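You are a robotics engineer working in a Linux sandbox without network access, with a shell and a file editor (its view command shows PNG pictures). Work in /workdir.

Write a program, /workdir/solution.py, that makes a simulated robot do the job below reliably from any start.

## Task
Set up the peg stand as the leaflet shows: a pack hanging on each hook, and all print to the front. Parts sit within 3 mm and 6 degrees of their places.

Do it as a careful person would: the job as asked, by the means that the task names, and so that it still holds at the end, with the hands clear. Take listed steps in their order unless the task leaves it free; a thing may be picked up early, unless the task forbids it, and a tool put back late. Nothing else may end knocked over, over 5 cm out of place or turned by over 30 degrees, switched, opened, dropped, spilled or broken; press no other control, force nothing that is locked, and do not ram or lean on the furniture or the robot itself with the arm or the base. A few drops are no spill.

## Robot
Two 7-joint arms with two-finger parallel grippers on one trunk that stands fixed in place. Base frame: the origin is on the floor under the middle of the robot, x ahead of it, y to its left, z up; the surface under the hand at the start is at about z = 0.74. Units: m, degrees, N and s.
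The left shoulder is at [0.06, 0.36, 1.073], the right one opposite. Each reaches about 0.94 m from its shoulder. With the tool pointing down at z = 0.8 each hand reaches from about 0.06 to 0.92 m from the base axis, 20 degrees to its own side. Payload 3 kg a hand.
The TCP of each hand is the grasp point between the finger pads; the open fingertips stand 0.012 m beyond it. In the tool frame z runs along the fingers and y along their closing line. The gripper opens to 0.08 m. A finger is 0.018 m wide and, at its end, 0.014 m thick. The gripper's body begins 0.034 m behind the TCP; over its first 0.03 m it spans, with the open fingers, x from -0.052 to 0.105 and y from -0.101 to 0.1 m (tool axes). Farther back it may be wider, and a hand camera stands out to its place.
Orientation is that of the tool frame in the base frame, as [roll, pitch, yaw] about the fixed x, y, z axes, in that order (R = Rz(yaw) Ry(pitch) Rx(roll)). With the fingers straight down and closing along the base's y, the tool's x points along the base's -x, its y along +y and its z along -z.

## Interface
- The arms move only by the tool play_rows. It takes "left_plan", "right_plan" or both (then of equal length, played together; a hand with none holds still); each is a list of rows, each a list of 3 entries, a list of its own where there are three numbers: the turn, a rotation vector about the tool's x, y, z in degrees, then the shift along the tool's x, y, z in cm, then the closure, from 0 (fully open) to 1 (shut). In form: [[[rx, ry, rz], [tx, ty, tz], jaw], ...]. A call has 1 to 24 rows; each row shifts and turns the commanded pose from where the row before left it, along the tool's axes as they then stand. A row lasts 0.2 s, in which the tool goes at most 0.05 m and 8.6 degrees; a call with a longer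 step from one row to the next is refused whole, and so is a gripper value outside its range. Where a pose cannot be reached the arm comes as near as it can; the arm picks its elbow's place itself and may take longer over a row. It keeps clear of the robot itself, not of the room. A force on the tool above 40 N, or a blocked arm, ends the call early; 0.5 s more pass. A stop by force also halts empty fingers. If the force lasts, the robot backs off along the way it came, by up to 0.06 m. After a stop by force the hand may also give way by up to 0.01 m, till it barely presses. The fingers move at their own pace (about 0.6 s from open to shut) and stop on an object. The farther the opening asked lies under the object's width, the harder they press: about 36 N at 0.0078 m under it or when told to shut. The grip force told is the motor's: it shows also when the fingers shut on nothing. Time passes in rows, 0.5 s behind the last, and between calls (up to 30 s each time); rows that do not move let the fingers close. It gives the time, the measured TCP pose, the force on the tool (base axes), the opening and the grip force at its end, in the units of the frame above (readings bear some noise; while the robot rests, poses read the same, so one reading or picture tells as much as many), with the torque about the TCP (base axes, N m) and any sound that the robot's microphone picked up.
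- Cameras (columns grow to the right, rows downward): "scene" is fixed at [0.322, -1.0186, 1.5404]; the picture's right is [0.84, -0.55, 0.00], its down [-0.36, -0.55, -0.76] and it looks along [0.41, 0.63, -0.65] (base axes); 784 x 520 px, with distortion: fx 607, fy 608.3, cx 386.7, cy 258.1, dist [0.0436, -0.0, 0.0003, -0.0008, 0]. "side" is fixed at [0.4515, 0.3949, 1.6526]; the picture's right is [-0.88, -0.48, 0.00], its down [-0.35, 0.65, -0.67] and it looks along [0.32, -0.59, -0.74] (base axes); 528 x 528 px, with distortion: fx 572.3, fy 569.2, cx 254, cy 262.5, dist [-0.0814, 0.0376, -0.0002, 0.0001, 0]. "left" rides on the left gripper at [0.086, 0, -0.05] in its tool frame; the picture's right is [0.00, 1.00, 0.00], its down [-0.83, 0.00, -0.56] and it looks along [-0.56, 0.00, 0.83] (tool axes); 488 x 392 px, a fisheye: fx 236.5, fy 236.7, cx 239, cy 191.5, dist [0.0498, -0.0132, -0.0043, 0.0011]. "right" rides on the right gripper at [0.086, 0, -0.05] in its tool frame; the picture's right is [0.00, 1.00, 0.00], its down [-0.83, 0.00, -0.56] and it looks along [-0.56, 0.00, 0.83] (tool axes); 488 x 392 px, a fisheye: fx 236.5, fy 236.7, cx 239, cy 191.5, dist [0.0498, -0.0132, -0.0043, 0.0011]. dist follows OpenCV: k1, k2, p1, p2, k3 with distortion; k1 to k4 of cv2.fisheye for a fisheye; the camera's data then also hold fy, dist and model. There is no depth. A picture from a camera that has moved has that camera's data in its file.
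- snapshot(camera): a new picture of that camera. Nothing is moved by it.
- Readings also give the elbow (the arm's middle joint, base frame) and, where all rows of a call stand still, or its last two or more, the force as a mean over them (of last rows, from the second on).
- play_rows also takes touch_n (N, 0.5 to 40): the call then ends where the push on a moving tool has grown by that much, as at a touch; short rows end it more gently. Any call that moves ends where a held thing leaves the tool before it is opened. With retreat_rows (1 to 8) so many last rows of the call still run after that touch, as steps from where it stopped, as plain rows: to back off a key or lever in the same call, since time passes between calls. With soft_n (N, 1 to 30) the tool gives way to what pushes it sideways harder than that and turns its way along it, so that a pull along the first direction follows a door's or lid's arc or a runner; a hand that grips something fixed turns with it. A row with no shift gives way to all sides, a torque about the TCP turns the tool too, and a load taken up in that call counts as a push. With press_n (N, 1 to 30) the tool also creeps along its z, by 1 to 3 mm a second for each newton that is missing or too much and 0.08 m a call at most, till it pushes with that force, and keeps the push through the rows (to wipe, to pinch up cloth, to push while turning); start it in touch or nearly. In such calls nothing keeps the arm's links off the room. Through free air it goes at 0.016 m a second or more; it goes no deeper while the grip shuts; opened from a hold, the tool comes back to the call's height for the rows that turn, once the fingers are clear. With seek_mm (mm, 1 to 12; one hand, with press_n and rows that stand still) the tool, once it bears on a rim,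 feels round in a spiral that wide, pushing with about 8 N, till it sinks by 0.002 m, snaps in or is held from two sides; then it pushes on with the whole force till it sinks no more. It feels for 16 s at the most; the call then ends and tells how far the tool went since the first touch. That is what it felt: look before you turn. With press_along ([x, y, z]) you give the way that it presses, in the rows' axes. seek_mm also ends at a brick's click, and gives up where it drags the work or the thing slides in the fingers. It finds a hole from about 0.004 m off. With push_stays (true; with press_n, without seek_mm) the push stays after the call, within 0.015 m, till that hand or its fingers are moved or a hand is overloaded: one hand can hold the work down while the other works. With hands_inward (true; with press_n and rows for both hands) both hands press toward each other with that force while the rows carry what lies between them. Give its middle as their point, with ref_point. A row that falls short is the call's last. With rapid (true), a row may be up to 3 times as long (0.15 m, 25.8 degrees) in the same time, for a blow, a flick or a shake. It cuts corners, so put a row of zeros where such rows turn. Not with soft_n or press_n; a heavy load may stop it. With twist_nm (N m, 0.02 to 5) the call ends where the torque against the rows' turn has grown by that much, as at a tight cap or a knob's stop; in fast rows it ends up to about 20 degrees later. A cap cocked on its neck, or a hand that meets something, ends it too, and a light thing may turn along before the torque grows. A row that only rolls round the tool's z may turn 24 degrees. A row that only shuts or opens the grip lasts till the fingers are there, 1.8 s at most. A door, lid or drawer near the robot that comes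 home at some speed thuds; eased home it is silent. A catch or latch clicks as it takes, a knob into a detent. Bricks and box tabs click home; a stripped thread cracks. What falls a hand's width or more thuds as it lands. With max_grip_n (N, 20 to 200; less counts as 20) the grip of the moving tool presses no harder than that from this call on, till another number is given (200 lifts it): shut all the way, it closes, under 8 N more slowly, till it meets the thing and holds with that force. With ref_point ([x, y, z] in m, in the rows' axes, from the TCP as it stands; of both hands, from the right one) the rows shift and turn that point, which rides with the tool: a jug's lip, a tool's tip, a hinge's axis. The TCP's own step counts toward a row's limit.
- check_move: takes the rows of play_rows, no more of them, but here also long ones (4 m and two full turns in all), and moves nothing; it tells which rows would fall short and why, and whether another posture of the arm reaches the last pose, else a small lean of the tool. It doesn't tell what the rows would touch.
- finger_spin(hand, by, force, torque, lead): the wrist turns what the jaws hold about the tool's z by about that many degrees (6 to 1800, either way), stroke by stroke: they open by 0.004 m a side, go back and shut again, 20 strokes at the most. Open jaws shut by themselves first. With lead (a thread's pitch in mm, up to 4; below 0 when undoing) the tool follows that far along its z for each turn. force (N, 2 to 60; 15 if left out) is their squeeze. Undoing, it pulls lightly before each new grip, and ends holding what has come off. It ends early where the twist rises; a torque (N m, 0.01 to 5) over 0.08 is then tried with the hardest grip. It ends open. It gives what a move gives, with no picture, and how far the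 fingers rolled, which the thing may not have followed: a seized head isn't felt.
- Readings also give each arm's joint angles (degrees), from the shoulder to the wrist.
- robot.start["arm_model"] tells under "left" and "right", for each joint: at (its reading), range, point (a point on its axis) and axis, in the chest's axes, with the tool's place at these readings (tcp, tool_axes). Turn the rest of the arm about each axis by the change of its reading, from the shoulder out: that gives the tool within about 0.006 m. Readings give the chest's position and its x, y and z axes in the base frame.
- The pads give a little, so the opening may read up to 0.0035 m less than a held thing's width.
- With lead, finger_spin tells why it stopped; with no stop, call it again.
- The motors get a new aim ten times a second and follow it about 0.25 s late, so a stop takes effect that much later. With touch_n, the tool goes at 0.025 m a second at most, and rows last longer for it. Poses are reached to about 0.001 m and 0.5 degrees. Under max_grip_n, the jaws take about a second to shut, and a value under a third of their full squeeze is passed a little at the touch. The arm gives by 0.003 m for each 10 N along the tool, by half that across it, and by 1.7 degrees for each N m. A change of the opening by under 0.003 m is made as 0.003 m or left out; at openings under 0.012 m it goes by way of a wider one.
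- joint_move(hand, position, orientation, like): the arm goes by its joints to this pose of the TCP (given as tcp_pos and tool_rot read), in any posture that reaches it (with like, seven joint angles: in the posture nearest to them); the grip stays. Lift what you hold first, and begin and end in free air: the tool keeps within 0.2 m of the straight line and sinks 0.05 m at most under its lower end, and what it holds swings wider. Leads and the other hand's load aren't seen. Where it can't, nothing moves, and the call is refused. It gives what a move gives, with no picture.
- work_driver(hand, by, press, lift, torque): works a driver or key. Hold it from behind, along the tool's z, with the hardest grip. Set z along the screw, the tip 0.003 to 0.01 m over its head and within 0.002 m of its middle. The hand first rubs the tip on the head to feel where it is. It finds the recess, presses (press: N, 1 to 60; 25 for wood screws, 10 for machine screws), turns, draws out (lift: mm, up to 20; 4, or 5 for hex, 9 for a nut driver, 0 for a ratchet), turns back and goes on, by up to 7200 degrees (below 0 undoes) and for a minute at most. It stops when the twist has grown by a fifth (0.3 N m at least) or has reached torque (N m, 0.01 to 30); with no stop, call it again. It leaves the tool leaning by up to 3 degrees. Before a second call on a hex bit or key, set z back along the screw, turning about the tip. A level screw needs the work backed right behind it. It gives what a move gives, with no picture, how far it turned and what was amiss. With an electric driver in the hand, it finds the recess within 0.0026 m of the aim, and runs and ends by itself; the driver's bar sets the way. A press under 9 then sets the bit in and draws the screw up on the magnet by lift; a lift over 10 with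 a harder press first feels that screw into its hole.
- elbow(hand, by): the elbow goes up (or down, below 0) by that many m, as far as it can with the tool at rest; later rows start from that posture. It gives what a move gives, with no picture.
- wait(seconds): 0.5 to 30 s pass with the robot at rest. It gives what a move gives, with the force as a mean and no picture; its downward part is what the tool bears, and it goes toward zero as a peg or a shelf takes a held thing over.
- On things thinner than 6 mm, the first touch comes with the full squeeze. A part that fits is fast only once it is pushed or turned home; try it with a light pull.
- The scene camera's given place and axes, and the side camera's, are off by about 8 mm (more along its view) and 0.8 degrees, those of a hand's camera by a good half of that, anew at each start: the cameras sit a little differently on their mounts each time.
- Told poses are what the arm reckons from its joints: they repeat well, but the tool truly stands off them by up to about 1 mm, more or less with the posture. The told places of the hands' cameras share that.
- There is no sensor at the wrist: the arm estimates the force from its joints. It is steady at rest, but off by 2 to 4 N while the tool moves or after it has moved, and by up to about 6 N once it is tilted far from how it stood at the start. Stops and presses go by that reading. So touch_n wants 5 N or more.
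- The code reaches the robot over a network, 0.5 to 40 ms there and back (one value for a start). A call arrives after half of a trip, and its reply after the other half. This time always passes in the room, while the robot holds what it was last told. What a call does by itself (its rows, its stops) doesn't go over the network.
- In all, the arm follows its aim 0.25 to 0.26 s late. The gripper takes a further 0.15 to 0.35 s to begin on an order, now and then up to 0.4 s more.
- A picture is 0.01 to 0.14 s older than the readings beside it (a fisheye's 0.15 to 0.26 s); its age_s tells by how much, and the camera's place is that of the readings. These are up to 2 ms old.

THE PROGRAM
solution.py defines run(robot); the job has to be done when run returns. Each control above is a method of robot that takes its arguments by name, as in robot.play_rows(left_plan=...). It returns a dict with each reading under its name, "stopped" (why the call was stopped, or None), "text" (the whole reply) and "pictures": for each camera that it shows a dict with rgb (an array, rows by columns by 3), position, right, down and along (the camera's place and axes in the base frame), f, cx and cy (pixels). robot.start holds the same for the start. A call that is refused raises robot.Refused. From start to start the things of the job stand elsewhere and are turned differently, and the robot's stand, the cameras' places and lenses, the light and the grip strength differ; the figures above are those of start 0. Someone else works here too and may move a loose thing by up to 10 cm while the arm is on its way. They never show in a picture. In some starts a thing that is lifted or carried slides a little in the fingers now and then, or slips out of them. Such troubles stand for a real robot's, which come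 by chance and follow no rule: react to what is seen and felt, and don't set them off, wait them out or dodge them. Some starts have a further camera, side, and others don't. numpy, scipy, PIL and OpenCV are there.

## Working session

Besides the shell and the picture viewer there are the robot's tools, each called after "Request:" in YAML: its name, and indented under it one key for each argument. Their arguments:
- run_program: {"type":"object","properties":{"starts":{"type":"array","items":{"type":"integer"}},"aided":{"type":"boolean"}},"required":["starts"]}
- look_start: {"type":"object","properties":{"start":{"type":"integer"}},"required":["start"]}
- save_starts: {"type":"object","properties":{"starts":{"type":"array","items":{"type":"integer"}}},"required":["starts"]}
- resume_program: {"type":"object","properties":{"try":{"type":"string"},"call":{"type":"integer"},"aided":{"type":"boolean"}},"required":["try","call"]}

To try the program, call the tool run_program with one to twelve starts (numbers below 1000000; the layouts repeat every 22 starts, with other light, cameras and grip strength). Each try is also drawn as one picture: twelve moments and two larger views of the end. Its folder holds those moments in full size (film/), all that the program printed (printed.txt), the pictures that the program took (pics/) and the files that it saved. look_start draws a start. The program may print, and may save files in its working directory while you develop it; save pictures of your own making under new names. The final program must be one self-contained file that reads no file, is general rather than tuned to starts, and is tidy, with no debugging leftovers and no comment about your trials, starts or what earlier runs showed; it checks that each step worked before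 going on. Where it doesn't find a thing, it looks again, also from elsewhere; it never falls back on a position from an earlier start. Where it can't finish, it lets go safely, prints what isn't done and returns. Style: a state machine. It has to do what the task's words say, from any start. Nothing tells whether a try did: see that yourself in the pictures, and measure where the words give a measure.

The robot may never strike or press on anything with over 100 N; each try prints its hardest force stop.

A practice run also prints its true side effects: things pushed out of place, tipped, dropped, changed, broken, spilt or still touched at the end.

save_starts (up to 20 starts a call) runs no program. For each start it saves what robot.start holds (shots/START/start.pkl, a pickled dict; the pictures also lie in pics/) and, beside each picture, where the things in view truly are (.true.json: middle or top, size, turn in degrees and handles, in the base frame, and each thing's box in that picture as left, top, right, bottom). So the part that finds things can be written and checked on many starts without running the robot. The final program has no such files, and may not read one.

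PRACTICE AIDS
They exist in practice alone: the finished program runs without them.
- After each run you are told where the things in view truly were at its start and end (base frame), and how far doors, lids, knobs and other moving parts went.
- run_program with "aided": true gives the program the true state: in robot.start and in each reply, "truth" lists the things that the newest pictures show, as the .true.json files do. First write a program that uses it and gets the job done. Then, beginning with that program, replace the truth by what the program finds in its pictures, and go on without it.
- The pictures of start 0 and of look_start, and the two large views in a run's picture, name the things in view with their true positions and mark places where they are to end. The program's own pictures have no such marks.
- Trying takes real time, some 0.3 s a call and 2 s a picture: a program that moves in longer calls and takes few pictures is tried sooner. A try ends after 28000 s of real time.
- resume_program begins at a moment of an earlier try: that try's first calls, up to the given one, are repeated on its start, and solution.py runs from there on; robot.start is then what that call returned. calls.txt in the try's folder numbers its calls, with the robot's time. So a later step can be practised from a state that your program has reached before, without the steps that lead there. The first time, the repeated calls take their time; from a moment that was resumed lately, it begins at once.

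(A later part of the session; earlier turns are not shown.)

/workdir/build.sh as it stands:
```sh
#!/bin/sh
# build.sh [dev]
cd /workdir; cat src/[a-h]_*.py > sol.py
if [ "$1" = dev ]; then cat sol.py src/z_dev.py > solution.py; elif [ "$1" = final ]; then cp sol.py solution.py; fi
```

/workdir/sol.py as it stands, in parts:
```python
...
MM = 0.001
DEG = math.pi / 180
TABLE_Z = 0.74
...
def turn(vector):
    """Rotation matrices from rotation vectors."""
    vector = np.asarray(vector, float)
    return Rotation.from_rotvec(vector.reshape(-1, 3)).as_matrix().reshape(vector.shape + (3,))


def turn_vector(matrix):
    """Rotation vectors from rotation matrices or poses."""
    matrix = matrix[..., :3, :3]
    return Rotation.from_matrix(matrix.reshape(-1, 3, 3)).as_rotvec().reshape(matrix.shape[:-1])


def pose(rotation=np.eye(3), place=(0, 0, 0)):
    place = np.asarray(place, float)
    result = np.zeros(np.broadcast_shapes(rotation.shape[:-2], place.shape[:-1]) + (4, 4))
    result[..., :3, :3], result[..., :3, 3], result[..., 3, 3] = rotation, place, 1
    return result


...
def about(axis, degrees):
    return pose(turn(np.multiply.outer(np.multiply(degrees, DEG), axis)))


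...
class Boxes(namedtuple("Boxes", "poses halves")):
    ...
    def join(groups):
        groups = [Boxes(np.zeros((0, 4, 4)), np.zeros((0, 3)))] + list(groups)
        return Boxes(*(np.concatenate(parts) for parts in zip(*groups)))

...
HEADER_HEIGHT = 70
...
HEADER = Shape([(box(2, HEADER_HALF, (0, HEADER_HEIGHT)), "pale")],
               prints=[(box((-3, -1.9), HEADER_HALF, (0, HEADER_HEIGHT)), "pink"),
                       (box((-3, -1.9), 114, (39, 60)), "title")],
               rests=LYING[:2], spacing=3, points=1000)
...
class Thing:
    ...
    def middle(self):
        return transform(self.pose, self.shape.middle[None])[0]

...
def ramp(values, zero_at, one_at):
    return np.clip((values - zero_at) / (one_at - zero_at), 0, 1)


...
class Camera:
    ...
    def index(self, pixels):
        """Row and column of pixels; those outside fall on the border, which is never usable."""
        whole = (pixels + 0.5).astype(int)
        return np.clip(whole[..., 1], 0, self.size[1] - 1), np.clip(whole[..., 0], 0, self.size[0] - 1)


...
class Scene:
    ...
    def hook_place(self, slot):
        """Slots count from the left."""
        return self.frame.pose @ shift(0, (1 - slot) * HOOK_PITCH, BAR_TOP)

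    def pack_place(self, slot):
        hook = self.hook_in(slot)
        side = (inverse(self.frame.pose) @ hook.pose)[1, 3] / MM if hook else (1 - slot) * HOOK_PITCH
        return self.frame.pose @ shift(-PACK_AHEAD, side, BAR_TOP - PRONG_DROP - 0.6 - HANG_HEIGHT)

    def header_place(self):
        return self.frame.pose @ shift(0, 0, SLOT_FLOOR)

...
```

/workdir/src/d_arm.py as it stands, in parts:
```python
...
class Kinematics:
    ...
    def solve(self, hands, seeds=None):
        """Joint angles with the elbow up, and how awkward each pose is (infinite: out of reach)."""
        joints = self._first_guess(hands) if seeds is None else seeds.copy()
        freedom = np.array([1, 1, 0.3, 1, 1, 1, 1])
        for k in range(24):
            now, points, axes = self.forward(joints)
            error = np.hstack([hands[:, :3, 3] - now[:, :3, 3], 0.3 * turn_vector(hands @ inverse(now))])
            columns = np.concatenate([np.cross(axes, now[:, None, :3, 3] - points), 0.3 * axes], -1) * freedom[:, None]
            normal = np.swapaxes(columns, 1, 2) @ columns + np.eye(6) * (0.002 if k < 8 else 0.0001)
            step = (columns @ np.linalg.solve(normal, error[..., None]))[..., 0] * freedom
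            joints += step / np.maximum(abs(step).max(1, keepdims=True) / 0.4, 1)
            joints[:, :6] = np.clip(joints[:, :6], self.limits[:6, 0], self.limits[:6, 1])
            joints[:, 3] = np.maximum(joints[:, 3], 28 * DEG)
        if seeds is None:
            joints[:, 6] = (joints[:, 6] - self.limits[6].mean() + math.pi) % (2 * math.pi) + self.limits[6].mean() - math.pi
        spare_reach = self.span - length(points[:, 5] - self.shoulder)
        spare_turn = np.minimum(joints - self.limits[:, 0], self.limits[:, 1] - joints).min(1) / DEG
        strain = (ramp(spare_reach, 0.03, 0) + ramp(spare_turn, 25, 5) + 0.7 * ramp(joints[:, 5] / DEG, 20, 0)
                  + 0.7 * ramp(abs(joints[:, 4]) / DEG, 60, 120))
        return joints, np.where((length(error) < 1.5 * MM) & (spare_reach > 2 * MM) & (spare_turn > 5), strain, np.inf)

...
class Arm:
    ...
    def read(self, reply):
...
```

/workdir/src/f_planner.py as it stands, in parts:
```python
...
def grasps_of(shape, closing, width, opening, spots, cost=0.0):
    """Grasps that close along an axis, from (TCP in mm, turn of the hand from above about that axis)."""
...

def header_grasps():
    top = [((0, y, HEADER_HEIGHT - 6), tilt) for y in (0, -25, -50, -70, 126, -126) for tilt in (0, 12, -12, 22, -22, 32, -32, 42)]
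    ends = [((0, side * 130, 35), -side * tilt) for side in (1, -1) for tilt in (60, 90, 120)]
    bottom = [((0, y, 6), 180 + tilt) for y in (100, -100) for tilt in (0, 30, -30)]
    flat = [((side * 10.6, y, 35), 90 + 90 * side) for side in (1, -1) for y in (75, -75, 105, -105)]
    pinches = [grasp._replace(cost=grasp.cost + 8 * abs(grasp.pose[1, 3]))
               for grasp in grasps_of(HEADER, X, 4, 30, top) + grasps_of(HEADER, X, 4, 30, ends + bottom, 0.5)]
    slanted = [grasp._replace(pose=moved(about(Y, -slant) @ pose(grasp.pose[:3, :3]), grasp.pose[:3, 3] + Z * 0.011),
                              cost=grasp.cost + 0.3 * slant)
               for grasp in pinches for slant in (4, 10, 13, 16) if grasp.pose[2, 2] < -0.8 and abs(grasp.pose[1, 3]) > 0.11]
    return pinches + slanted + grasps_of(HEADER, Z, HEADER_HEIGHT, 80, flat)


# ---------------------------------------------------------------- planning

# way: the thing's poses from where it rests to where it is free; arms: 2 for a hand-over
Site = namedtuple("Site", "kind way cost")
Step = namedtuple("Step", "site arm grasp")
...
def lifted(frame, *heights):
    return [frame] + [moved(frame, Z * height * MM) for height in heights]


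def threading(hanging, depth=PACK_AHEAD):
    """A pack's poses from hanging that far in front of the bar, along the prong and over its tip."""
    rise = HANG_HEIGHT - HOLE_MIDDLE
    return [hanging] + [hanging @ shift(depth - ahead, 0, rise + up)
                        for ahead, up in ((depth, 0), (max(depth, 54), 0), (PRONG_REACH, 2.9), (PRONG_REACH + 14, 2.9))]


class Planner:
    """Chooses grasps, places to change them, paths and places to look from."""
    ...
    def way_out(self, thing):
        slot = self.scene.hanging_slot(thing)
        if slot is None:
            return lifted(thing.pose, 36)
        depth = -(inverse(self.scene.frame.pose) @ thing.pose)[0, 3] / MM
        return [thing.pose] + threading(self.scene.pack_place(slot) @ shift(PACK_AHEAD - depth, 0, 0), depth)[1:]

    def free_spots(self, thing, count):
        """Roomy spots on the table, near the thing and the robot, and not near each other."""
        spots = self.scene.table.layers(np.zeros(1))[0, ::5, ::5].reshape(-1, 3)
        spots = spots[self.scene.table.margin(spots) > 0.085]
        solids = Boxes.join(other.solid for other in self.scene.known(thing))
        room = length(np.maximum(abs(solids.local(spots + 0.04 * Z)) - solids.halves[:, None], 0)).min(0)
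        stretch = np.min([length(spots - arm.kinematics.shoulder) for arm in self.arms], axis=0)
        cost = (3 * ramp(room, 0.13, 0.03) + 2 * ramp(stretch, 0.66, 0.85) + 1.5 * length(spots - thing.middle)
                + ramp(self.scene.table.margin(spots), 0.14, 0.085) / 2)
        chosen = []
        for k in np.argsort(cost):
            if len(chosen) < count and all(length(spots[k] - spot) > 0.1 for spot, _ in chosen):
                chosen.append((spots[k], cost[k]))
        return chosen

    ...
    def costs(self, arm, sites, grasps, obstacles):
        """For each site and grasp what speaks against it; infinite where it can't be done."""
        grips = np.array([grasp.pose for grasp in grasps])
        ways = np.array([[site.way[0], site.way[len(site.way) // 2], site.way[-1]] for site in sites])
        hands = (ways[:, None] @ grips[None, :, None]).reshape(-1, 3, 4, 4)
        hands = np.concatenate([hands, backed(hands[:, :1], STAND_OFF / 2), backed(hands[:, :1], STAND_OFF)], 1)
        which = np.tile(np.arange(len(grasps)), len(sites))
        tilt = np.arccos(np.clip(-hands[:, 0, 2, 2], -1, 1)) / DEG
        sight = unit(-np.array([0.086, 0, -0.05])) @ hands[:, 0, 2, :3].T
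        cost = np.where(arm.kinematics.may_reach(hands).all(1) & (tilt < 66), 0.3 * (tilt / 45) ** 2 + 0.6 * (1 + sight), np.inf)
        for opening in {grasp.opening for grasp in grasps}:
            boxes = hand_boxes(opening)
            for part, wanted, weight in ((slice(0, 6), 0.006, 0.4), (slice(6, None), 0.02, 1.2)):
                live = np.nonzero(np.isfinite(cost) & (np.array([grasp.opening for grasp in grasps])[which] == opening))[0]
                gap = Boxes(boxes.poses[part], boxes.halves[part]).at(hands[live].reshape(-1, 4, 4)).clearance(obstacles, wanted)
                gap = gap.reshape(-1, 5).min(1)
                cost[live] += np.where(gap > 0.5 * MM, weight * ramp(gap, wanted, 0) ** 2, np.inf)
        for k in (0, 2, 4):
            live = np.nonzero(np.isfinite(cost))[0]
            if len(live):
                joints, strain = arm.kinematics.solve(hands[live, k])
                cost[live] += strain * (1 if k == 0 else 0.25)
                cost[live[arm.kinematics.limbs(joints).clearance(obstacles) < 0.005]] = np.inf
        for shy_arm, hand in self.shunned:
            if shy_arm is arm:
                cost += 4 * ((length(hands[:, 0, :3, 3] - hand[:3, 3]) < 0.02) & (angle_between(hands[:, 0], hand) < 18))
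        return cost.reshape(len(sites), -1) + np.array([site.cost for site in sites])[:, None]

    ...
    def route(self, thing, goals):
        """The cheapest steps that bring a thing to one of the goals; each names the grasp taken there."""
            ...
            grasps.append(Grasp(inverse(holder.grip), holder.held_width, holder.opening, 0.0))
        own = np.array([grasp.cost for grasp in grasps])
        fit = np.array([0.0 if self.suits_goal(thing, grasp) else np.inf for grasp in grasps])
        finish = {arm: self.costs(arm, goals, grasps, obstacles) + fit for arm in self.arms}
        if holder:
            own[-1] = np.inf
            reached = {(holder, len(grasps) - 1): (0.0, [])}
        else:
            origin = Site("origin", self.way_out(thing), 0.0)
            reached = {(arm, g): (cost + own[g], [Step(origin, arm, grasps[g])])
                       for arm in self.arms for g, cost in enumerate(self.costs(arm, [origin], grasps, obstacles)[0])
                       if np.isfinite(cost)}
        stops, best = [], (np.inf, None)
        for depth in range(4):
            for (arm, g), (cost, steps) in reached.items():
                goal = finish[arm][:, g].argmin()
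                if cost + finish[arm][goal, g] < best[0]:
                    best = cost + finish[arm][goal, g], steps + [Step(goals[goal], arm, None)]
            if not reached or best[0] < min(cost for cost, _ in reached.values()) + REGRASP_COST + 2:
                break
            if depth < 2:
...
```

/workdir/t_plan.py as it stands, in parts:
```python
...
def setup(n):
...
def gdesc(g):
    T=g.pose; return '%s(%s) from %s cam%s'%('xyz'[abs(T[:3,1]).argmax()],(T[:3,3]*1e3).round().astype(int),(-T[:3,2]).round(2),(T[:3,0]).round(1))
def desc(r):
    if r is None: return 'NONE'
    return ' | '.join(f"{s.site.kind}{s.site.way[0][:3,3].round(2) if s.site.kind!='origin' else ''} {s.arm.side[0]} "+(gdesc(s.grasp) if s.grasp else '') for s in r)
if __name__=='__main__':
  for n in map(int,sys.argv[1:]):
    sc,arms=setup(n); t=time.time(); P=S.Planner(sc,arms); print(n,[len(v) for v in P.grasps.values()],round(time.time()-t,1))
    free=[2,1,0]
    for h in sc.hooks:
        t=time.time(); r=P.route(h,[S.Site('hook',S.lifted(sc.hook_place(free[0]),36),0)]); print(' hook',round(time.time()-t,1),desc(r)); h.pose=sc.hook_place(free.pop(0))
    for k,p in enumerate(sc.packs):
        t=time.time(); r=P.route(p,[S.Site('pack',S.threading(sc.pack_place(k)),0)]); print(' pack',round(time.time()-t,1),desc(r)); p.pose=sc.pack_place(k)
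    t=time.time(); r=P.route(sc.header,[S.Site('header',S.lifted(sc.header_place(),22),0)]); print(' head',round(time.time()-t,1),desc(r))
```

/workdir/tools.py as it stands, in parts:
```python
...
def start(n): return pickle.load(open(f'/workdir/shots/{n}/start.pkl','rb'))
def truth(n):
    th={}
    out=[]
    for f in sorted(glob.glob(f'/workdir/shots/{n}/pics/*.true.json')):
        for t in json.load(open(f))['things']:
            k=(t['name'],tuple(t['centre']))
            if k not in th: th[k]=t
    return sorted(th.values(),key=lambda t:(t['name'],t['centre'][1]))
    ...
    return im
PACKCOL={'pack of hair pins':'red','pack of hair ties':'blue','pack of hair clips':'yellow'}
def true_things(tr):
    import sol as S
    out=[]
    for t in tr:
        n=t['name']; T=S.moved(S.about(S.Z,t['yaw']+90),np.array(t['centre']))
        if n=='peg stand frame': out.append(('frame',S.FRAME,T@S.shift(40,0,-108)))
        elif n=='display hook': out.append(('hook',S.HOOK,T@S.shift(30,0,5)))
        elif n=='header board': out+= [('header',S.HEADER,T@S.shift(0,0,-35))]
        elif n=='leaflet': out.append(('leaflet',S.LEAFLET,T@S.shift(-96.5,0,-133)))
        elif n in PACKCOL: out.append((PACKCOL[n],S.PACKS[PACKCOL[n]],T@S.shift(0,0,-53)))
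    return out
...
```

View /workdir/start0/pics/000_scene.png

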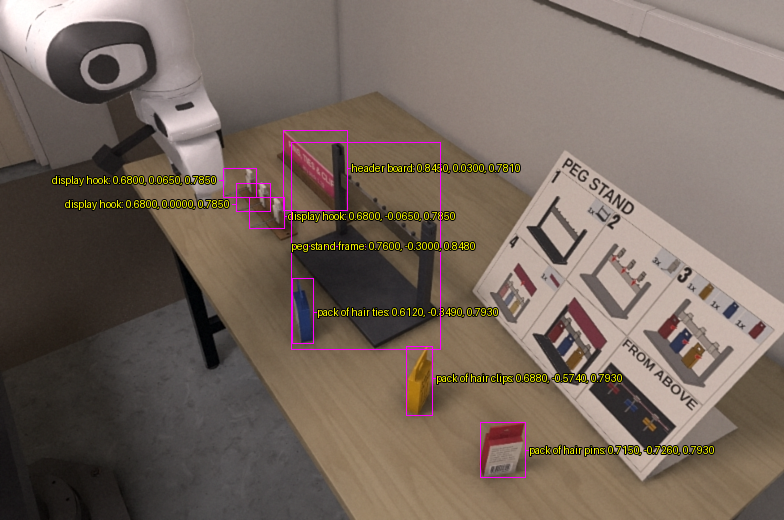

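```bash
cd /workdir && cat src/x_base.py src/x_t2.py src/x_t3.py src/x_t4.py; ls runs; cat v1.py t_ik.py
```

```text
import math, pickle, time
import numpy as np, cv2
from scipy.spatial.transform import Rotation as Rot

def rpy(a): return Rot.from_euler('xyz',a,degrees=True).as_matrix()
def rv(v): return Rot.from_rotvec(v).as_matrix()
def Rz(d): return rv([0,0,math.radians(d)])
def Ry(d): return rv([0,math.radians(d),0])
def Rx(d): return rv([math.radians(d),0,0])
DOWN=np.diag([-1.,1,-1])
CAM_P=np.array([0.086,0,-0.05])
def tool(yaw=0,tilt=0,roll=0): return Rz(yaw)@Ry(-tilt)@DOWN@Rz(roll)

class Cam:
    def __init__(s,p):
        s.rgb=p.get('rgb'); s.p=np.array(p['position'],float)
        R=np.array([p['right'],p['down'],p['along']],float).T
        u,_,v=np.linalg.svd(R); s.R=u@v
        s.f=p['f']; s.fy=p.get('fy',p['f']); s.cx=p['cx']; s.cy=p['cy']; s.d=np.array(p.get('dist',[0]*5),float); s.fish=p.get('model')=='fisheye'
    def proj(s,P):
        c=(np.asarray(P,float)-s.p)@s.R
        x,y,z=c[...,0],c[...,1],c[...,2]
        if s.fish:
            r=np.hypot(x,y)+1e-12; t=np.arctan2(r,z); t2=t*t
            k=t*(1+t2*(s.d[0]+t2*(s.d[1]+t2*(s.d[2]+t2*s.d[3]))))/r
            u,v=x*k,y*k
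        else:
            x,y=x/z,y/z; r2=x*x+y*y; k=1+r2*(s.d[0]+r2*(s.d[1]+r2*s.d[4]))
            u=x*k+2*s.d[2]*x*y+s.d[3]*(r2+2*x*x); v=y*k+s.d[2]*(r2+2*y*y)+2*s.d[3]*x*y
        return np.stack([s.f*u+s.cx,s.fy*v+s.cy],-1)
    def ray(s,uv):
        uv=np.asarray(uv,float); u=(uv[...,0]-s.cx)/s.f; v=(uv[...,1]-s.cy)/s.fy
        if s.fish:
            td=np.hypot(u,v)+1e-12; t=td.copy()
            for _ in range(10):
                t2=t*t; t=td/(1+t2*(s.d[0]+t2*(s.d[1]+t2*(s.d[2]+t2*s.d[3]))))
            c=np.stack([u/td*np.sin(t),v/td*np.sin(t),np.cos(t)],-1)
        else:
            x,y=u.copy(),v.copy()
            for _ in range(10):
                r2=x*x+y*y; k=1+r2*(s.d[0]+r2*(s.d[1]+r2*s.d[4]))
                x,y=(u-2*s.d[2]*x*y-s.d[3]*(r2+2*x*x))/k,(v-s.d[2]*(r2+2*y*y)-2*s.d[3]*x*y)/k
            c=np.stack([x,y,np.ones_like(x)],-1); c/=np.linalg.norm(c,axis=-1,keepdims=True)
        return c@s.R.T
    def onz(s,uv,z):
        d=s.ray(uv); return s.p+d*((z-s.p[2])/d[...,2])[...,None]

class Arm:
    def __init__(s,robot,side):
        s.robot=robot; s.side=side; s.jaw=0.; s.read(robot.start); s.cp,s.cR=s.p.copy(),s.R.copy(); s.log=[]
    def read(s,r):
        s.r=r; s.p=np.array(r[s.side+'_tcp_pos']); s.R=rpy(r[s.side+'_tool_rot']); s.q=r[s.side+'_joint angles']; s.F=np.array(r[s.side+'_contact_force']); s.w=r[s.side+'_gripper_width']
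    def move(s,p=None,R=None,jaw=None,step=0.04,turn=8,hold=0,**kw):
        p=s.cp if p is None else np.array(p,float); R=s.cR if R is None else R
        if jaw is not None: s.jaw=jaw
        w=Rot.from_matrix(s.cR.T@R).as_rotvec(); d=p-s.cp
        n=max(1,math.ceil(np.linalg.norm(d)/step),math.ceil(np.degrees(np.linalg.norm(w))/turn))
        rows=[]; Rk=s.cR
        for k in range(n):
            rows.append([list(map(float,np.degrees(w)/n)),list(map(float,Rk.T@d/n*100)),s.jaw]); Rk=Rk@rv(w/n)
        rows+=[[[0,0,0],[0,0,0],s.jaw]]*hold
        for k in range(0,len(rows),24):
            r=s.robot.play_rows(**{s.side+'_plan':rows[k:k+24]},**kw); s.read(r)
            if r['stopped']: break
        s.cp,s.cR=p.copy(),R.copy()
        e=s.p-p; er=np.degrees(Rot.from_matrix(R.T@s.R).as_rotvec())
        if r['stopped'] and 'as much as was asked' not in r['stopped']: print('STOP',r['t'],s.side,s.p,s.w,r['stopped'][:200], [l for l in r['text'].split(chr(10)) if 'sound' in l or 'thud' in l])
        if r['stopped'] or np.linalg.norm(e)>0.004 or np.linalg.norm(er)>2: s.cp,s.cR=s.p.copy(),s.R.copy()
        return r
    def snap(s,name,cam=None):
        r=s.robot.snapshot(camera=cam or s.side)
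        pic=r['pictures'][cam or s.side]
        if s.side+'_tcp_pos' in r: s.read(r)
        d=dict(pic=pic,p=s.p,R=s.R,q=s.q,w=s.w,truth=r.get('truth'),side=s.side)
        pickle.dump(d,open(f'{name}.pkl','wb'))
        return r
    def look(s,target,dist,R,name):
        along=R@np.array([-0.56,0,0.83]); along/=np.linalg.norm(along)
        p=np.array(target)-along*dist-R@CAM_P
        s.move(p,R,hold=1); return s.snap(name)
def show(r,*names):
    for t in r.get('truth') or []:
        if any(n in t['name'] for n in names): print('    ',t['name'],t['centre'],t['yaw'],t['tilt'],t['foot_top_z'])
def run(robot):
    L,A=Arm(robot,'left'),Arm(robot,'right')
    T={t['name']:t for t in robot.start['truth']}
    X,Y=T['peg stand frame']['centre'][0]+0.04,T['peg stand frame']['centre'][1]
    H=np.array(T['header board']['centre']); top=H+[0,0,0.035]
    A.move([0.55,-0.25,1.05]); L.move([0.65,0.25,1.0],jaw=0.6)
    L.look([0.55,-0.25,1.09],0.25,tool(-90,50),'hand0')
    L.move([0.65,0.25,1.0],tool(-45,10))
    th=12.5 if H[0]>0.87 else 0
    R0=tool(-90,25); R=Ry(-th)@R0
    g=top+[0,0.128,-0.006]
    L.move(g-R[:,2]*0.06,R); L.snap('hpre')
    L.move(g,step=0.015); L.snap('hat')
    r=L.move(jaw=1,hold=4); print('grip',r['left_finger_force']); show(L.snap('hheld'),'header')
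    for k in range(5):
        L.move(L.cp+[0,0,0.005],step=0.005); show(L.snap(f'hl{k}'),'header')
    L.move(L.cp+[-0.01,0,0.10],step=0.02); show(L.snap('hup'),'header')
    M=np.array([0.62,0.0,1.03])
    L.move([0.75,0.22,1.03],R0,step=0.03); L.move(M+[0,0.128,-0.006],step=0.03); show(L.snap('hmid'),'header')
    RR=tool(-90,-20)
    A.move([0.6,-0.22,1.10],tool(-45,0),jaw=0.6); A.move(M+[0,-0.12,0.06],RR); A.snap('rpre0')
    g=M+[0,-0.005,-0.002]
    A.move(g-RR[:,2]*0.04); A.snap('rpre'); L.snap('lpre'); A.move(g,step=0.015)
    r=A.move(jaw=1,hold=4); print('grip',r['right_finger_force']); show(A.snap('rheld'),'header')
    L.move(jaw=0.6,hold=3); L.move(L.cp-R0[:,2]*0.05); L.move([0.6,0.3,1.08]); show(A.snap('ralone'),'header')
    off=A.p-M
    goal=np.array([X,Y,0.74+0.2004+0.07])+off
    A.move(goal+[-0.1,0,0.035],step=0.03); A.move(goal+[0,0,0.022],step=0.02); show(A.snap('rover'),'header','frame')
    L.look([X,Y+0.05,0.96],0.33,tool(-60,35),'lover0')
    L.look([X,Y+0.1,0.96],0.25,tool(-75,30),'lover1')
    A.move(A.cp+[0,0,-0.026],step=0.004,touch_n=6); print('depth',((A.p-goal)*1e3).round(1)); show(L.snap('lin'),'header','frame'); A.snap('rin')
def get(r,name,near):
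    c=[t for t in r.get('truth') or [] if name in t['name']]
    return min(c,key=lambda t:np.linalg.norm(np.array(t['centre'])-near)) if c else None
def rel(A,tag,name):
    r=A.snap('s_'+tag); t=get(r,name,A.p)
    print(tag,'t',r.get('t'),'w',A.w,(None if t is None else (((np.array(t['centre'])-A.p)*1e3).round(0),t['centre'],t['yaw'],t['tilt']))); return t
def run(robot):
    L,A=Arm(robot,'left'),Arm(robot,'right')
    r=robot.start; H=np.array(get(r,'header',0)['centre']); X,Y=H[0]-0.045,H[1]-0.33
    L.move([0.5,0.4,1.05])
    packs={n:get(r,n,0) for n in ('pins','ties','clips')}
    for k,sy in enumerate((-0.085,0,0.085)):
        hy=Y+0.235+0.065*k; tilt=40
        R=tool(0,tilt); c,s=math.cos(math.radians(tilt)),math.sin(math.radians(tilt))
        g=np.array([-(0.012*s-0.009*c),0,0.009+0.012*c+0.009*s])
        seat=np.array([X-0.09,hy,0.79])
        A.move([0.66,A.cp[1],1.04],R,jaw=0.55); A.move([0.66,hy,0.95])
        A.move(seat+g+[0,0,0.05]); A.move(seat+g,step=0.015)
        A.move(jaw=1,hold=4); off=A.p-seat; rel(A,f'hook{k}held','hook')
        A.move(A.cp+[0,0,0.05],step=0.015)
        if A.w<0.015: rel(A,f'hook{k}lost','hook'); A.move(jaw=.55); continue
        A.move([0.66,hy,1.04]); 
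        if A.w<0.015: rel(A,f'hook{k}lost','hook'); A.move(jaw=.55); continue
        A.move([0.74,Y+sy,1.04])
        goal=np.array([X,Y+sy,0.74+0.1642])+off
        A.move(goal+[0,0,0.042]); rel(A,f'hook{k}over','hook')
        A.move(A.cp+[0,0,-0.046],step=0.005,touch_n=7); print('depth',((A.p-goal)*1e3).round(1))
        A.move(jaw=0.6,hold=3); A.move(A.cp+[0,0,0.05],step=0.02)
    for n,t in packs.items():
        for it in range(2):
            P=np.array(t['centre']); yaw=t['yaw']+90
            az=math.degrees(math.atan2(P[1]+.36,P[0]-.06)); yaw=(yaw-az+70)%180-70+az
            if math.hypot(P[0]-.06,P[1]+.36)>0.8: break
            A.move([A.cp[0],A.cp[1],1.02],jaw=0.1); A.move([P[0],P[1],1.0],tool(yaw,0)); A.move([P[0],P[1],0.88])
            t=rel(A,f'{n}pre',n)
            if t is None or np.linalg.norm(np.array(t['centre'])-P)>0.003: print('MOVED',P)
            else: break
            if t is None: break
        else: continue
        if t is None or math.hypot(P[0]-.06,P[1]+.36)>0.8: continue
        A.move([P[0],P[1],0.818],step=0.015); A.move(jaw=1,hold=6,max_grip_n=20); rel(A,f'{n}held',n)
        A.move([P[0],P[1],0.95]); 
        if A.w>0.03: A.move([0.55,-0.45,0.97]); 
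        if A.w>0.03: A.move([P[0],P[1],0.85])
        rel(A,f'{n}back',n)
        if A.w>0.03: A.move([P[0],P[1],0.815],step=0.005,touch_n=6)
        A.move(jaw=0.1,hold=3); A.move(A.cp+[0,0,0.06])
    A.move([A.cp[0],A.cp[1],1.04]); A.move([0.55,-0.4,1.05],tool())
    if H[0]<0.87:
        R=tool(-90,25); g=H+[0,0.128,0.029]
        L.move([0.65,0.25,1.0],tool(-45,10),jaw=.6); L.move(g-R[:,2]*0.06,R); L.move(g,step=0.015); L.move(jaw=1,hold=4); rel(L,'headheld','header')
        L.move(L.cp+[0,0,0.04],step=0.01); L.move([0.75,0.22,1.03],step=0.03); L.move([0.62,0.128,1.03],step=0.03); L.move(g+[0,0,0.05],step=0.03); rel(L,'headback','header')
def run(robot):
    L,A=Arm(robot,'left'),Arm(robot,'right')
    L.move([0.45,0.45,1.08])
    def view(c,R,name):
        A.move(np.array(c)-R@CAM_P,R,hold=2,step=0.05); A.snap(name)
    view([0.50,0.05,1.10],tool(15,0),'v0')
    view([0.70,-0.05,1.16],tool(-70,0),'v1')
    view([0.46,-0.30,1.12],tool(0,-5),'v2')
    view([0.48,-0.62,1.10],tool(-5,-5),'v3')
    view([0.72,-0.75,1.14],tool(75,0),'v4')
    A.move([0.7,-0.4,1.08],tool(130,10))
    view([0.80,-0.22,1.17],tool(180,25),'v5')
    A.move([0.6,-0.3,1.08],tool(90,10))
    A.move([0.6,-0.3,1.08],tool(0,0))
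    def lview(c,R,name):
        L.move(np.array(c)-R@CAM_P,R,hold=2,step=0.05); L.snap(name)
    A.move([0.5,-0.45,1.08])
    lview([0.5,0.1,1.1],tool(-15,0),'l0')
    lview([0.7,0.3,1.12],tool(-75,5),'l1')
    lview([0.6,-0.1,1.12],tool(20,0),'l2')
003_start5
004_start10
005_start10
006_start10
006_start17
007_start0
007_start1
007_start11
007_start13
007_start2
007_start3
007_start4
007_start5
007_start6
007_start7
007_start8
007_start9
008_start22
008_start23
008_start24
008_start25
008_start26
008_start27
008_start28
008_start29
008_start30
008_start31
008_start32
009_start33
010_start33
from t_plan import *
for n in (17,12,1):
  sc,arms=setup(n); P=S.Planner(sc,arms); G=[g for g in P.grasps[S.HEADER] if P.suits_goal(sc.header,g) and g.pose[1,0]<0]; ob=sc.obstacles(sc.header)
  site,arm=S.Site('h',S.lifted(sc.header_place(),22),0),arms[1]
  c=P.costs(arm,[site],G,ob)[0]; K=arm.kinematics
  H=site.way[-1]@np.array([g.pose for g in G]); q,st=K.solve(H); sp=K.span-S.length(K.forward(q)[1][:,5]-K.shoulder); e=S.length(K.forward(q)[0][:,:3,3]-H[:,:3,3])
  print(n,[(int(g.pose[1,3]*1e3),round(float(np.degrees(np.arcsin(g.pose[1,2])))),int((a-b)*1e3),round(float(cc),1)) for g,a,b,cc in zip(G,sp,e,c) if g.pose[1,2]>=0])
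from tools import *
import sol as S, time
class R: pass
r=R(); r.start=start(0)
for side in ('left','right'):
    A=S.Arm(r,side); K=A.kinematics
    ss=[pickle.load(open(f,'rb')) for f in glob.glob('runs/00[5678]_start1[07]/*.pkl')+glob.glob('runs/008_start22/*.pkl')]; ss=[s for s in ss if isinstance(s,dict) and s.get('side')==side]
    H=np.array([S.pose(s['R'],s['p']) for s in ss]); Q=np.radians([s['q'] for s in ss])
    print('fk',S.length(K.forward(Q)[0][:,:3,3]-H[:,:3,3]).max(),K.span)
    t=time.time(); q,c=K.solve(H); print(time.time()-t,len(H),np.isinf(c).sum(),np.degrees(abs(q-Q)).mean(0),np.degrees(abs(q-Q)).max(0))
    for i in np.nonzero(np.isinf(c))[0][:5]: print(np.degrees(Q[i]),np.degrees(q[i]),H[i,:3,3])
    t=time.time(); K.solve(np.tile(H,(50,1,1))); print(len(H)*50,time.time()-t)
```

```bash
cd /workdir && ./build.sh && python3 - <<'E'
from tools import *
for n in range(22):
    t=truth(n)
    print(n,' | '.join('%s %.3f %.3f %d'%(x['name'].replace('pack of hair ','').replace('peg stand ','').replace(' board',''),x['centre'][0],x['centre'][1],x['yaw']) for x in t if x['name'] not in('display hook',)), '| hook', [ (x['centre'][:2],x['yaw']) for x in t if x['name']=='display hook'][1])
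E
```

```text
0 header 0.845 0.030 -90 | clips 0.688 -0.574 31 | pins 0.715 -0.726 155 | ties 0.612 -0.349 72 | frame 0.760 -0.300 -90 | hook ([0.68, 0.0], -90.0)
1 header 0.845 0.180 -90 | clips 0.812 -0.442 36 | pins 0.662 -0.374 126 | ties 0.639 -0.136 -110 | frame 0.760 -0.150 -90 | hook ([0.68, 0.15], -90.0)
2 header 0.845 0.030 -90 | clips 0.654 -0.625 -23 | pins 0.650 -0.561 9 | ties 0.565 -0.737 -123 | frame 0.760 -0.300 -90 | hook ([0.68, 0.0], -90.0)
3 header 0.845 0.080 -90 | clips 0.587 -0.475 -23 | pins 0.646 -0.611 96 | ties 0.710 -0.507 -129 | frame 0.760 -0.250 -90 | hook ([0.68, 0.05], -90.0)
4 header 0.845 0.030 -90 | clips 0.637 -0.329 -2 | pins 0.669 -0.555 117 | ties 0.807 -0.551 17 | frame 0.760 -0.300 -90 | hook ([0.68, 0.0], -90.0)
5 header 0.845 0.080 -90 | clips 0.770 -0.531 116 | pins 0.731 -0.783 -157 | ties 0.600 -0.489 -150 | frame 0.760 -0.250 -90 | hook ([0.68, 0.05], -90.0)
6 header 0.845 0.080 -90 | clips 0.611 -0.417 -54 | pins 0.787 -0.565 -45 | ties 0.773 -0.684 -175 | frame 0.760 -0.250 -90 | hook ([0.68, 0.05], -90.0)
7 header 0.845 0.080 -90 | clips 0.719 -0.525 -113 | pins 0.817 -0.567 -58 | ties 0.692 -0.638 -70 | frame 0.760 -0.250 -90 | hook ([0.68, 0.05], -90.0)
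8 header 0.845 0.180 -90 | clips 0.881 -0.310 105 | pins 0.804 -0.520 -131 | ties 0.616 -0.091 -146 | frame 0.760 -0.150 -90 | hook ([0.68, 0.15], -90.0)
9 header 0.845 0.080 -90 | clips 0.651 -0.611 -151 | pins 0.726 -0.688 149 | ties 0.726 -0.481 107 | frame 0.760 -0.250 -90 | hook ([0.68, 0.05], -90.0)
10 header 0.845 0.080 -90 | clips 0.579 -0.423 -3 | pins 0.632 -0.496 -39 | ties 0.564 -0.216 95 | frame 0.760 -0.250 -90 | hook ([0.68, 0.05], -90.0)
11 header 0.845 0.080 -90 | clips 0.810 -0.527 -163 | pins 0.736 -0.460 40 | ties 0.716 -0.715 -17 | frame 0.760 -0.250 -90 | hook ([0.68, 0.05], -90.0)
12 header 0.895 0.080 -90 | clips 0.667 -0.464 28 | pins 0.791 -0.532 144 | ties 0.608 -0.570 163 | frame 0.810 -0.250 -90 | hook ([0.73, 0.05], -90.0)
13 header 0.845 0.130 -90 | clips 0.652 -0.550 1 | pins 0.811 -0.478 90 | ties 0.620 -0.140 62 | frame 0.760 -0.200 -90 | hook ([0.68, 0.1], -90.0)
14 header 0.845 0.080 -90 | clips 0.813 -0.632 -79 | pins 0.680 -0.640 78 | ties 0.705 -0.564 48 | frame 0.760 -0.250 -90 | hook ([0.68, 0.05], -90.0)
15 header 0.845 0.030 -90 | clips 0.602 -0.538 -74 | pins 0.725 -0.533 -33 | ties 0.563 -0.444 -107 | frame 0.760 -0.300 -90 | hook ([0.68, 0.0], -90.0)
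16 header 0.845 0.180 -90 | clips 0.657 -0.617 57 | pins 0.726 -0.608 -96 | ties 0.711 -0.360 169 | frame 0.760 -0.150 -90 | hook ([0.68, 0.15], -90.0)
17 header 0.895 0.130 -90 | clips 0.709 -0.430 -101 | pins 0.632 -0.421 -75 | ties 0.684 -0.517 31 | frame 0.810 -0.200 -90 | hook ([0.73, 0.1], -90.0)
18 header 0.845 0.130 -90 | clips 0.581 -0.336 -166 | pins 0.692 -0.505 26 | ties 0.747 -0.435 84 | frame 0.760 -0.200 -90 | hook ([0.68, 0.1], -90.0)
19 header 0.845 0.080 -90 | clips 0.675 -0.543 -53 | pins 0.737 -0.477 -23 | ties 0.604 -0.609 167 | frame 0.760 -0.250 -90 | hook ([0.68, 0.05], -90.0)
20 header 0.845 0.180 -90 | clips 0.579 -0.560 25 | pins 0.741 -0.567 63 | ties 0.759 -0.429 -60 | frame 0.760 -0.150 -90 | hook ([0.68, 0.15], -90.0)
21 header 0.845 0.080 -90 | clips 0.649 -0.486 163 | pins 0.597 -0.341 137 | ties 0.704 -0.606 13 | frame 0.760 -0.250 -90 | hook ([0.68, 0.05], -90.0)
```

```bash
cd /workdir && python3 v1.py; python3 - <<'E'
from tools import *
s=start(0); m=s['arm_model']['right']; print(m)
E
```

```text
17 [(0, 0, -112, inf), (0, 12, -64, inf), (-25, 0, -88, inf), (-25, 12, -41, inf), (-50, 0, -65, inf), (-50, 12, -21, inf), (-50, 22, 2, inf), (-50, 32, 5, inf), (-70, 0, -49, inf), (-70, 12, -7, inf), (-70, 22, 2, inf), (-70, 32, 4, inf), (-70, 42, 6, inf)]
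12 [(0, 0, -65, inf), (0, 12, -21, inf), (-25, 0, -45, inf), (-25, 12, -5, inf), (-50, 0, -27, inf), (-50, 12, 0, inf), (-50, 22, 2, inf), (-50, 32, 3, inf), (-70, 0, -15, inf), (-70, 12, 0, inf), (-70, 22, 1, inf), (-70, 32, 1, inf), (-70, 42, 1, inf)]
1 [(0, 0, 19, 0.7), (0, 12, 31, 0.5), (-25, 0, 25, 0.4), (-25, 12, 36, 0.4), (-50, 0, 31, 0.4), (-50, 12, 40, 0.4), (-50, 22, 46, 0.6), (-50, 32, 50, 0.8), (-70, 0, 35, 0.3), (-70, 12, 43, 0.4), (-70, 22, 48, 0.6), (-70, 32, 51, 0.8), (-70, 42, 53, 1.0)]
{'at': [6.65, -14.32, 5.55, 138.73, 1.67, 55.64, 11.11], 'range': [[-164.0, 164.0], [-99.0, 99.0], [-164.0, 164.0], [6.0, 174.0], [-164.0, 164.0], [-33.0, 179.0], [-209.0, 119.0]], 'point': [[0.06, -0.36, 0.0], [0.06, -0.36, 0.0], [-0.0177, -0.3691, 0.3062], [0.0604, -0.3519, 0.3265], [0.4165, -0.2797, 0.1772], [0.4165, -0.2797, 0.1772], [0.5027, -0.2628, 0.0701]], 'axis': [[0.0, 0.0, 1.0], [-0.1159, 0.9933, 0.0], [-0.2457, -0.0287, 0.9689], [-0.2084, 0.9777, -0.0239], [0.8092, 0.1586, -0.5658], [-0.1923, 0.9813, 0.0001], [-0.0016, -0.0002, -1.0]], 'slides': [False, False, False, False, False, False, False], 'tcp': [0.5025, -0.2628, -0.0299], 'tool_axes': [[-1.0, 0.0003, 0.0016], [0.0003, 1.0, -0.0002], [-0.0016, -0.0002, -1.0]]}
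```

```bash
cd /workdir && python3 - <<'E'
import re
p='src/f_planner.py'; s=open(p).read()
a=s.index('def header_grasps():'); b=s.index('# ---------------------------------------------------------------- planning')
s=s[:a]+'''def header_grasps():
    top = [((0, y, HEADER_HEIGHT - 6 + max(abs(tilt) - 22, 0) / 5), tilt)
           for y in (0, 25, -25, 50, -50, -70, 126, -126) for tilt in (0, 12, -12, 22, -22, 32, -32, 42, -42, 50)]
    ends = [((0, side * 130, 35), -side * tilt) for side in (1, -1) for tilt in (60, 90, 120)]
    bottom = [((0, y, 6), 180 + tilt) for y in (100, -100) for tilt in (0, 30, -30)]
    flat = [((side * 10.6, y, 35), 90 + 90 * side) for side in (1, -1) for y in (75, -75, 105, -105)]
    pinches = grasps_of(HEADER, X, 4, 30, top) + grasps_of(HEADER, X, 4, 30, ends + bottom, 0.5)
    return ([grasp._replace(cost=grasp.cost + 8 * abs(grasp.pose[1, 3])) for grasp in pinches]
            + grasps_of(HEADER, Z, HEADER_HEIGHT, 80, flat))


def leant(hands, lean):
    """Hand poses turned about their own TCP."""
    return pose(lean @ hands[..., :3, :3], hands[..., :3, 3])


'''+s[b:]
s=s.replace('''# way: the thing's poses from where it rests to where it is free; arms: 2 for a hand-over
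Site = namedtuple("Site", "kind way cost")''','''# way: the thing's poses from where it rests to where it is free; lean: how far the hand is askew to it
Site = namedtuple("Site", "kind way cost lean", defaults=[np.eye(3)])''')
s=s.replace('''    def free_spots(self''','''    def origins(self, thing):
        """Where the thing is now. A hand that is short of reach or room may take it a little askew."""
        way = self.way_out(thing)
        if thing is self.scene.header:
            leans = [(thing.pose[:3, 1], angle) for angle in (3, 6, 8, 10, 12, 14) if thing.pose[2, 2] > 0.9]
        else:
            leans = [(axis, 9) for axis in (X, Y) if thing.middle[2] < TABLE_Z + 0.06 and thing in self.scene.packs]
        return [Site("origin", way, 0.0)] + [Site("origin", way, 0.25 * angle, turn(side * axis * angle * DEG))
                                             for axis, angle in leans for side in (1, -1)]

    def free_spots(self''')
s=s.replace('''        hands = (ways[:, None] @ grips[None, :, None]).reshape(-1, 3, 4, 4)
''','''        leans = np.array([site.lean for site in sites])
        hands = leant(ways[:, None] @ grips[None, :, None], leans[:, None, None]).reshape(-1, 3, 4, 4)
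''')
s=s.replace('''            origin = Site("origin", self.way_out(thing), 0.0)
            reached = {(arm, g): (cost + own[g], [Step(origin, arm, grasps[g])])
                       for arm in self.arms for g, cost in enumerate(self.costs(arm, [origin], grasps, obstacles)[0])
                       if np.isfinite(cost)}
''','''            origins = self.origins(thing)
            reached = {(arm, g): (costs.min() + own[g], [Step(origins[costs.argmin()], arm, grasps[g])])
                       for arm in self.arms for g, costs in enumerate(self.costs(arm, origins, grasps, obstacles).T)
                       if np.isfinite(costs.min())}
''')
s=s.replace('''    def origins(self, thing):''','''    def goals(self, thing, slot):
        scene = self.scene
        if thing in scene.hooks:
            return [Site("bar", lifted(scene.hook_place(slot), 36), 0.0)]
        if thing in scene.packs:
            return [Site("prong", threading(scene.pack_place(slot)), 0.0)]
        return [Site("posts", lifted(scene.header_place() @ about(Y, -pitch), 22), 0.4 * pitch) for pitch in (0, 1, 2)]

    def origins(self, thing):''')
open(p,'w').write(s)
p='src/d_arm.py'; s=open(p).read()
s=s.replace("(spare_reach > 2 * MM)","(spare_reach > 1.5 * MM)").replace("strain = (ramp(spare_reach, 0.03, 0) +","strain = (ramp(spare_reach, 0.03, 0) + ramp(spare_reach, 0.008, 0) +")
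open(p,'w').write(s)
p='t_plan.py'; s=open(p).read()
a=s.index("if __name__")
s=s[:a].replace("(gdesc(s.grasp) if s.grasp else '')","(gdesc(s.grasp) if s.grasp else 'c%.1f'%s.site.cost)+(' LEAN%s'%np.degrees(S.turn_vector(s.site.lean)).round() if s.site.lean.trace()<2.9999 else '')")+'''if __name__=='__main__':
  for n in map(int,sys.argv[1:]):
    sc,arms=setup(n); t=time.time(); P=S.Planner(sc,arms); print(n,[len(v) for v in P.grasps.values()],round(time.time()-t,1))
    free=[2,1,0]
    for h in sc.hooks:
        t=time.time(); r=P.route(h,P.goals(h,free[0])); print(' hook',round(time.time()-t,1),desc(r)); h.pose=sc.hook_place(free.pop(0))
    for k,p in enumerate(sc.packs):
        t=time.time(); r=P.route(p,P.goals(p,k)); print(' pack',round(time.time()-t,1),desc(r)); p.pose=sc.pack_place(k)
    t=time.time(); r=P.route(sc.header,P.goals(sc.header,0)); print(' head',round(time.time()-t,1),desc(r))
'''
open(p,'w').write(s)
E
./build.sh; python3 t_plan.py 8 12 17 0
```

```text
8 [84, 150, 110, 110, 110] 0.2
 hook 0.1 origin r x([ 0  7 19]) from [-0.   -0.17  0.98] cam[ 0.  -1.  -0.2] | bar[ 0.8  -0.24  0.9 ] r c0.0
 hook 0.1 origin r x([ 0 -1 20]) from [-0.   -0.64  0.77] cam[-0.   0.8  0.6] | bar[ 0.8  -0.15  0.9 ] r c0.0
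 hook 0.1 origin r y([-3  0 23]) from [-0.77 -0.    0.64] cam[ 0.6 -0.   0.8] | bar[ 0.8  -0.06  0.9 ] r c0.0
 pack 0.2 origin r y([-5  0 81]) from [-0.26 -0.    0.97] cam[ 1.  -0.   0.3] | prong[ 0.76 -0.06  0.79] r c0.0
 pack 0.2 origin r y([-5  0 81]) from [-0.26 -0.    0.97] cam[ 1.  -0.   0.3] | prong[ 0.76 -0.15  0.79] r c0.0
 pack 0.1 NONE
 head 1.8 origin l x([  0 126  64]) from [-0. -0.  1.] cam[-0.  1.  0.] | hand-over[0.62 0.1  0.91] r x([  0 -25  68]) from [-0.   -0.67  0.74] cam[-0.   0.7  0.7] | posts[ 0.8  -0.15  0.94] r c0.0
12 [84, 150, 110, 110, 110] 0.2
 hook 0.1 origin r x([ 0  0 18]) from [-0. -0.  1.] cam[ 0. -1.  0.] | bar[ 0.85 -0.34  0.9 ] r c0.0
 hook 0.1 origin r x([ 0  2 20]) from [-0.   -0.5   0.87] cam[-0.   0.9  0.5] | bar[ 0.85 -0.25  0.9 ] r c0.0
 hook 0.1 origin r x([ 0 -1 20]) from [-0.   -0.64  0.77] cam[-0.   0.8  0.6] | bar[ 0.85 -0.16  0.9 ] r c0.0
 pack 0.1 origin r y([-5  0 81]) from [-0.26 -0.    0.97] cam[ 1.  -0.   0.3] | prong[ 0.82 -0.16  0.79] r c0.0
 pack 0.2 origin r y([-5  0 81]) from [-0.26 -0.    0.97] cam[ 1.  -0.   0.3] | prong[ 0.82 -0.25  0.79] r c0.0
 pack 0.2 origin r y([-5  0 81]) from [-0.26 -0.    0.97] cam[ 1.  -0.   0.3] | prong[ 0.82 -0.34  0.79] r c0.0
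 head 0.5 origin l x([  0 126  64]) from [-0.    0.21  0.98] cam[ 0.   1.  -0.2] LEAN[  0. -14.   0.] | hand-over[0.62 0.03 0.83] r x([ 0  0 68]) from [-0.   -0.67  0.74] cam[-0.   0.7  0.7] | posts[ 0.85 -0.25  0.94] r c0.4
17 [84, 150, 110, 110, 110] 0.2
 hook 0.1 origin r x([ 0  7 19]) from [-0.   -0.17  0.98] cam[ 0.  -1.  -0.2] | bar[ 0.85 -0.29  0.9 ] r c0.0
 hook 0.1 origin r y([ 2  0 24]) from [-0.5  -0.    0.87] cam[ 0.9 -0.   0.5] | bar[ 0.85 -0.2   0.9 ] r c0.0
 hook 0.1 origin r y([-3  0 23]) from [-0.77 -0.    0.64] cam[ 0.6 -0.   0.8] | bar[ 0.85 -0.12  0.9 ] r c0.0
 pack 0.2 origin r y([-5  0 81]) from [-0.26 -0.    0.97] cam[-1.   0.  -0.3] | prong[ 0.82 -0.12  0.79] r c0.0
 pack 0.2 origin r y([-5  0 81]) from [-0.26 -0.    0.97] cam[ 1.  -0.   0.3] | prong[ 0.82 -0.2   0.79] r c0.0
 pack 0.2 origin r y([-5  0 81]) from [-0.26 -0.    0.97] cam[ 1.  -0.   0.3] | prong[ 0.82 -0.29  0.79] r c0.0
 head 0.9 origin l x([  0 126  64]) from [-0. -0.  1.] cam[-0.  1.  0.] LEAN[  0. -14.   0.] | hand-over[0.62 0.1  0.91] r x([  0 -25  68]) from [-0.   -0.67  0.74] cam[-0.   0.7  0.7] | posts[ 0.85 -0.2   0.94] r c0.0
0 [84, 150, 110, 110, 110] 0.2
 hook 0.1 origin r x([ 0 -4 20]) from [-0.    0.34  0.94] cam[ 0.  -0.9  0.3] | bar[ 0.8  -0.38  0.9 ] r c0.0
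 hook 0.1 origin r x([ 0  2 20]) from [-0.   -0.5   0.87] cam[-0.   0.9  0.5] | bar[ 0.8 -0.3  0.9] r c0.0
 hook 0.1 origin r x([ 0  2 20]) from [-0.   -0.5   0.87] cam[-0.   0.9  0.5] | bar[ 0.8  -0.21  0.9 ] r c0.0
 pack 0.2 origin r y([-5  0 81]) from [-0.26 -0.    0.97] cam[ 1.  -0.   0.3] | prong[ 0.76 -0.21  0.79] r c0.0
 pack 0.2 origin r y([-5  0 81]) from [-0.26 -0.    0.97] cam[ 1.  -0.   0.3] | prong[ 0.76 -0.3   0.79] r c0.0
 pack 0.2 origin r y([-5  0 81]) from [-0.26 -0.    0.97] cam[ 1.  -0.   0.3] | prong[ 0.76 -0.38  0.79] r c0.0
 head 1.4 origin l x([  0 126  64]) from [-0.    0.37  0.93] cam[ 0.  -0.9  0.4] | hand-over[0.62 0.1  0.91] r x([  0 -50  68]) from [-0.   -0.67  0.74] cam[-0.   0.7  0.7] | posts[ 0.8  -0.3   0.94] r c0.0
```

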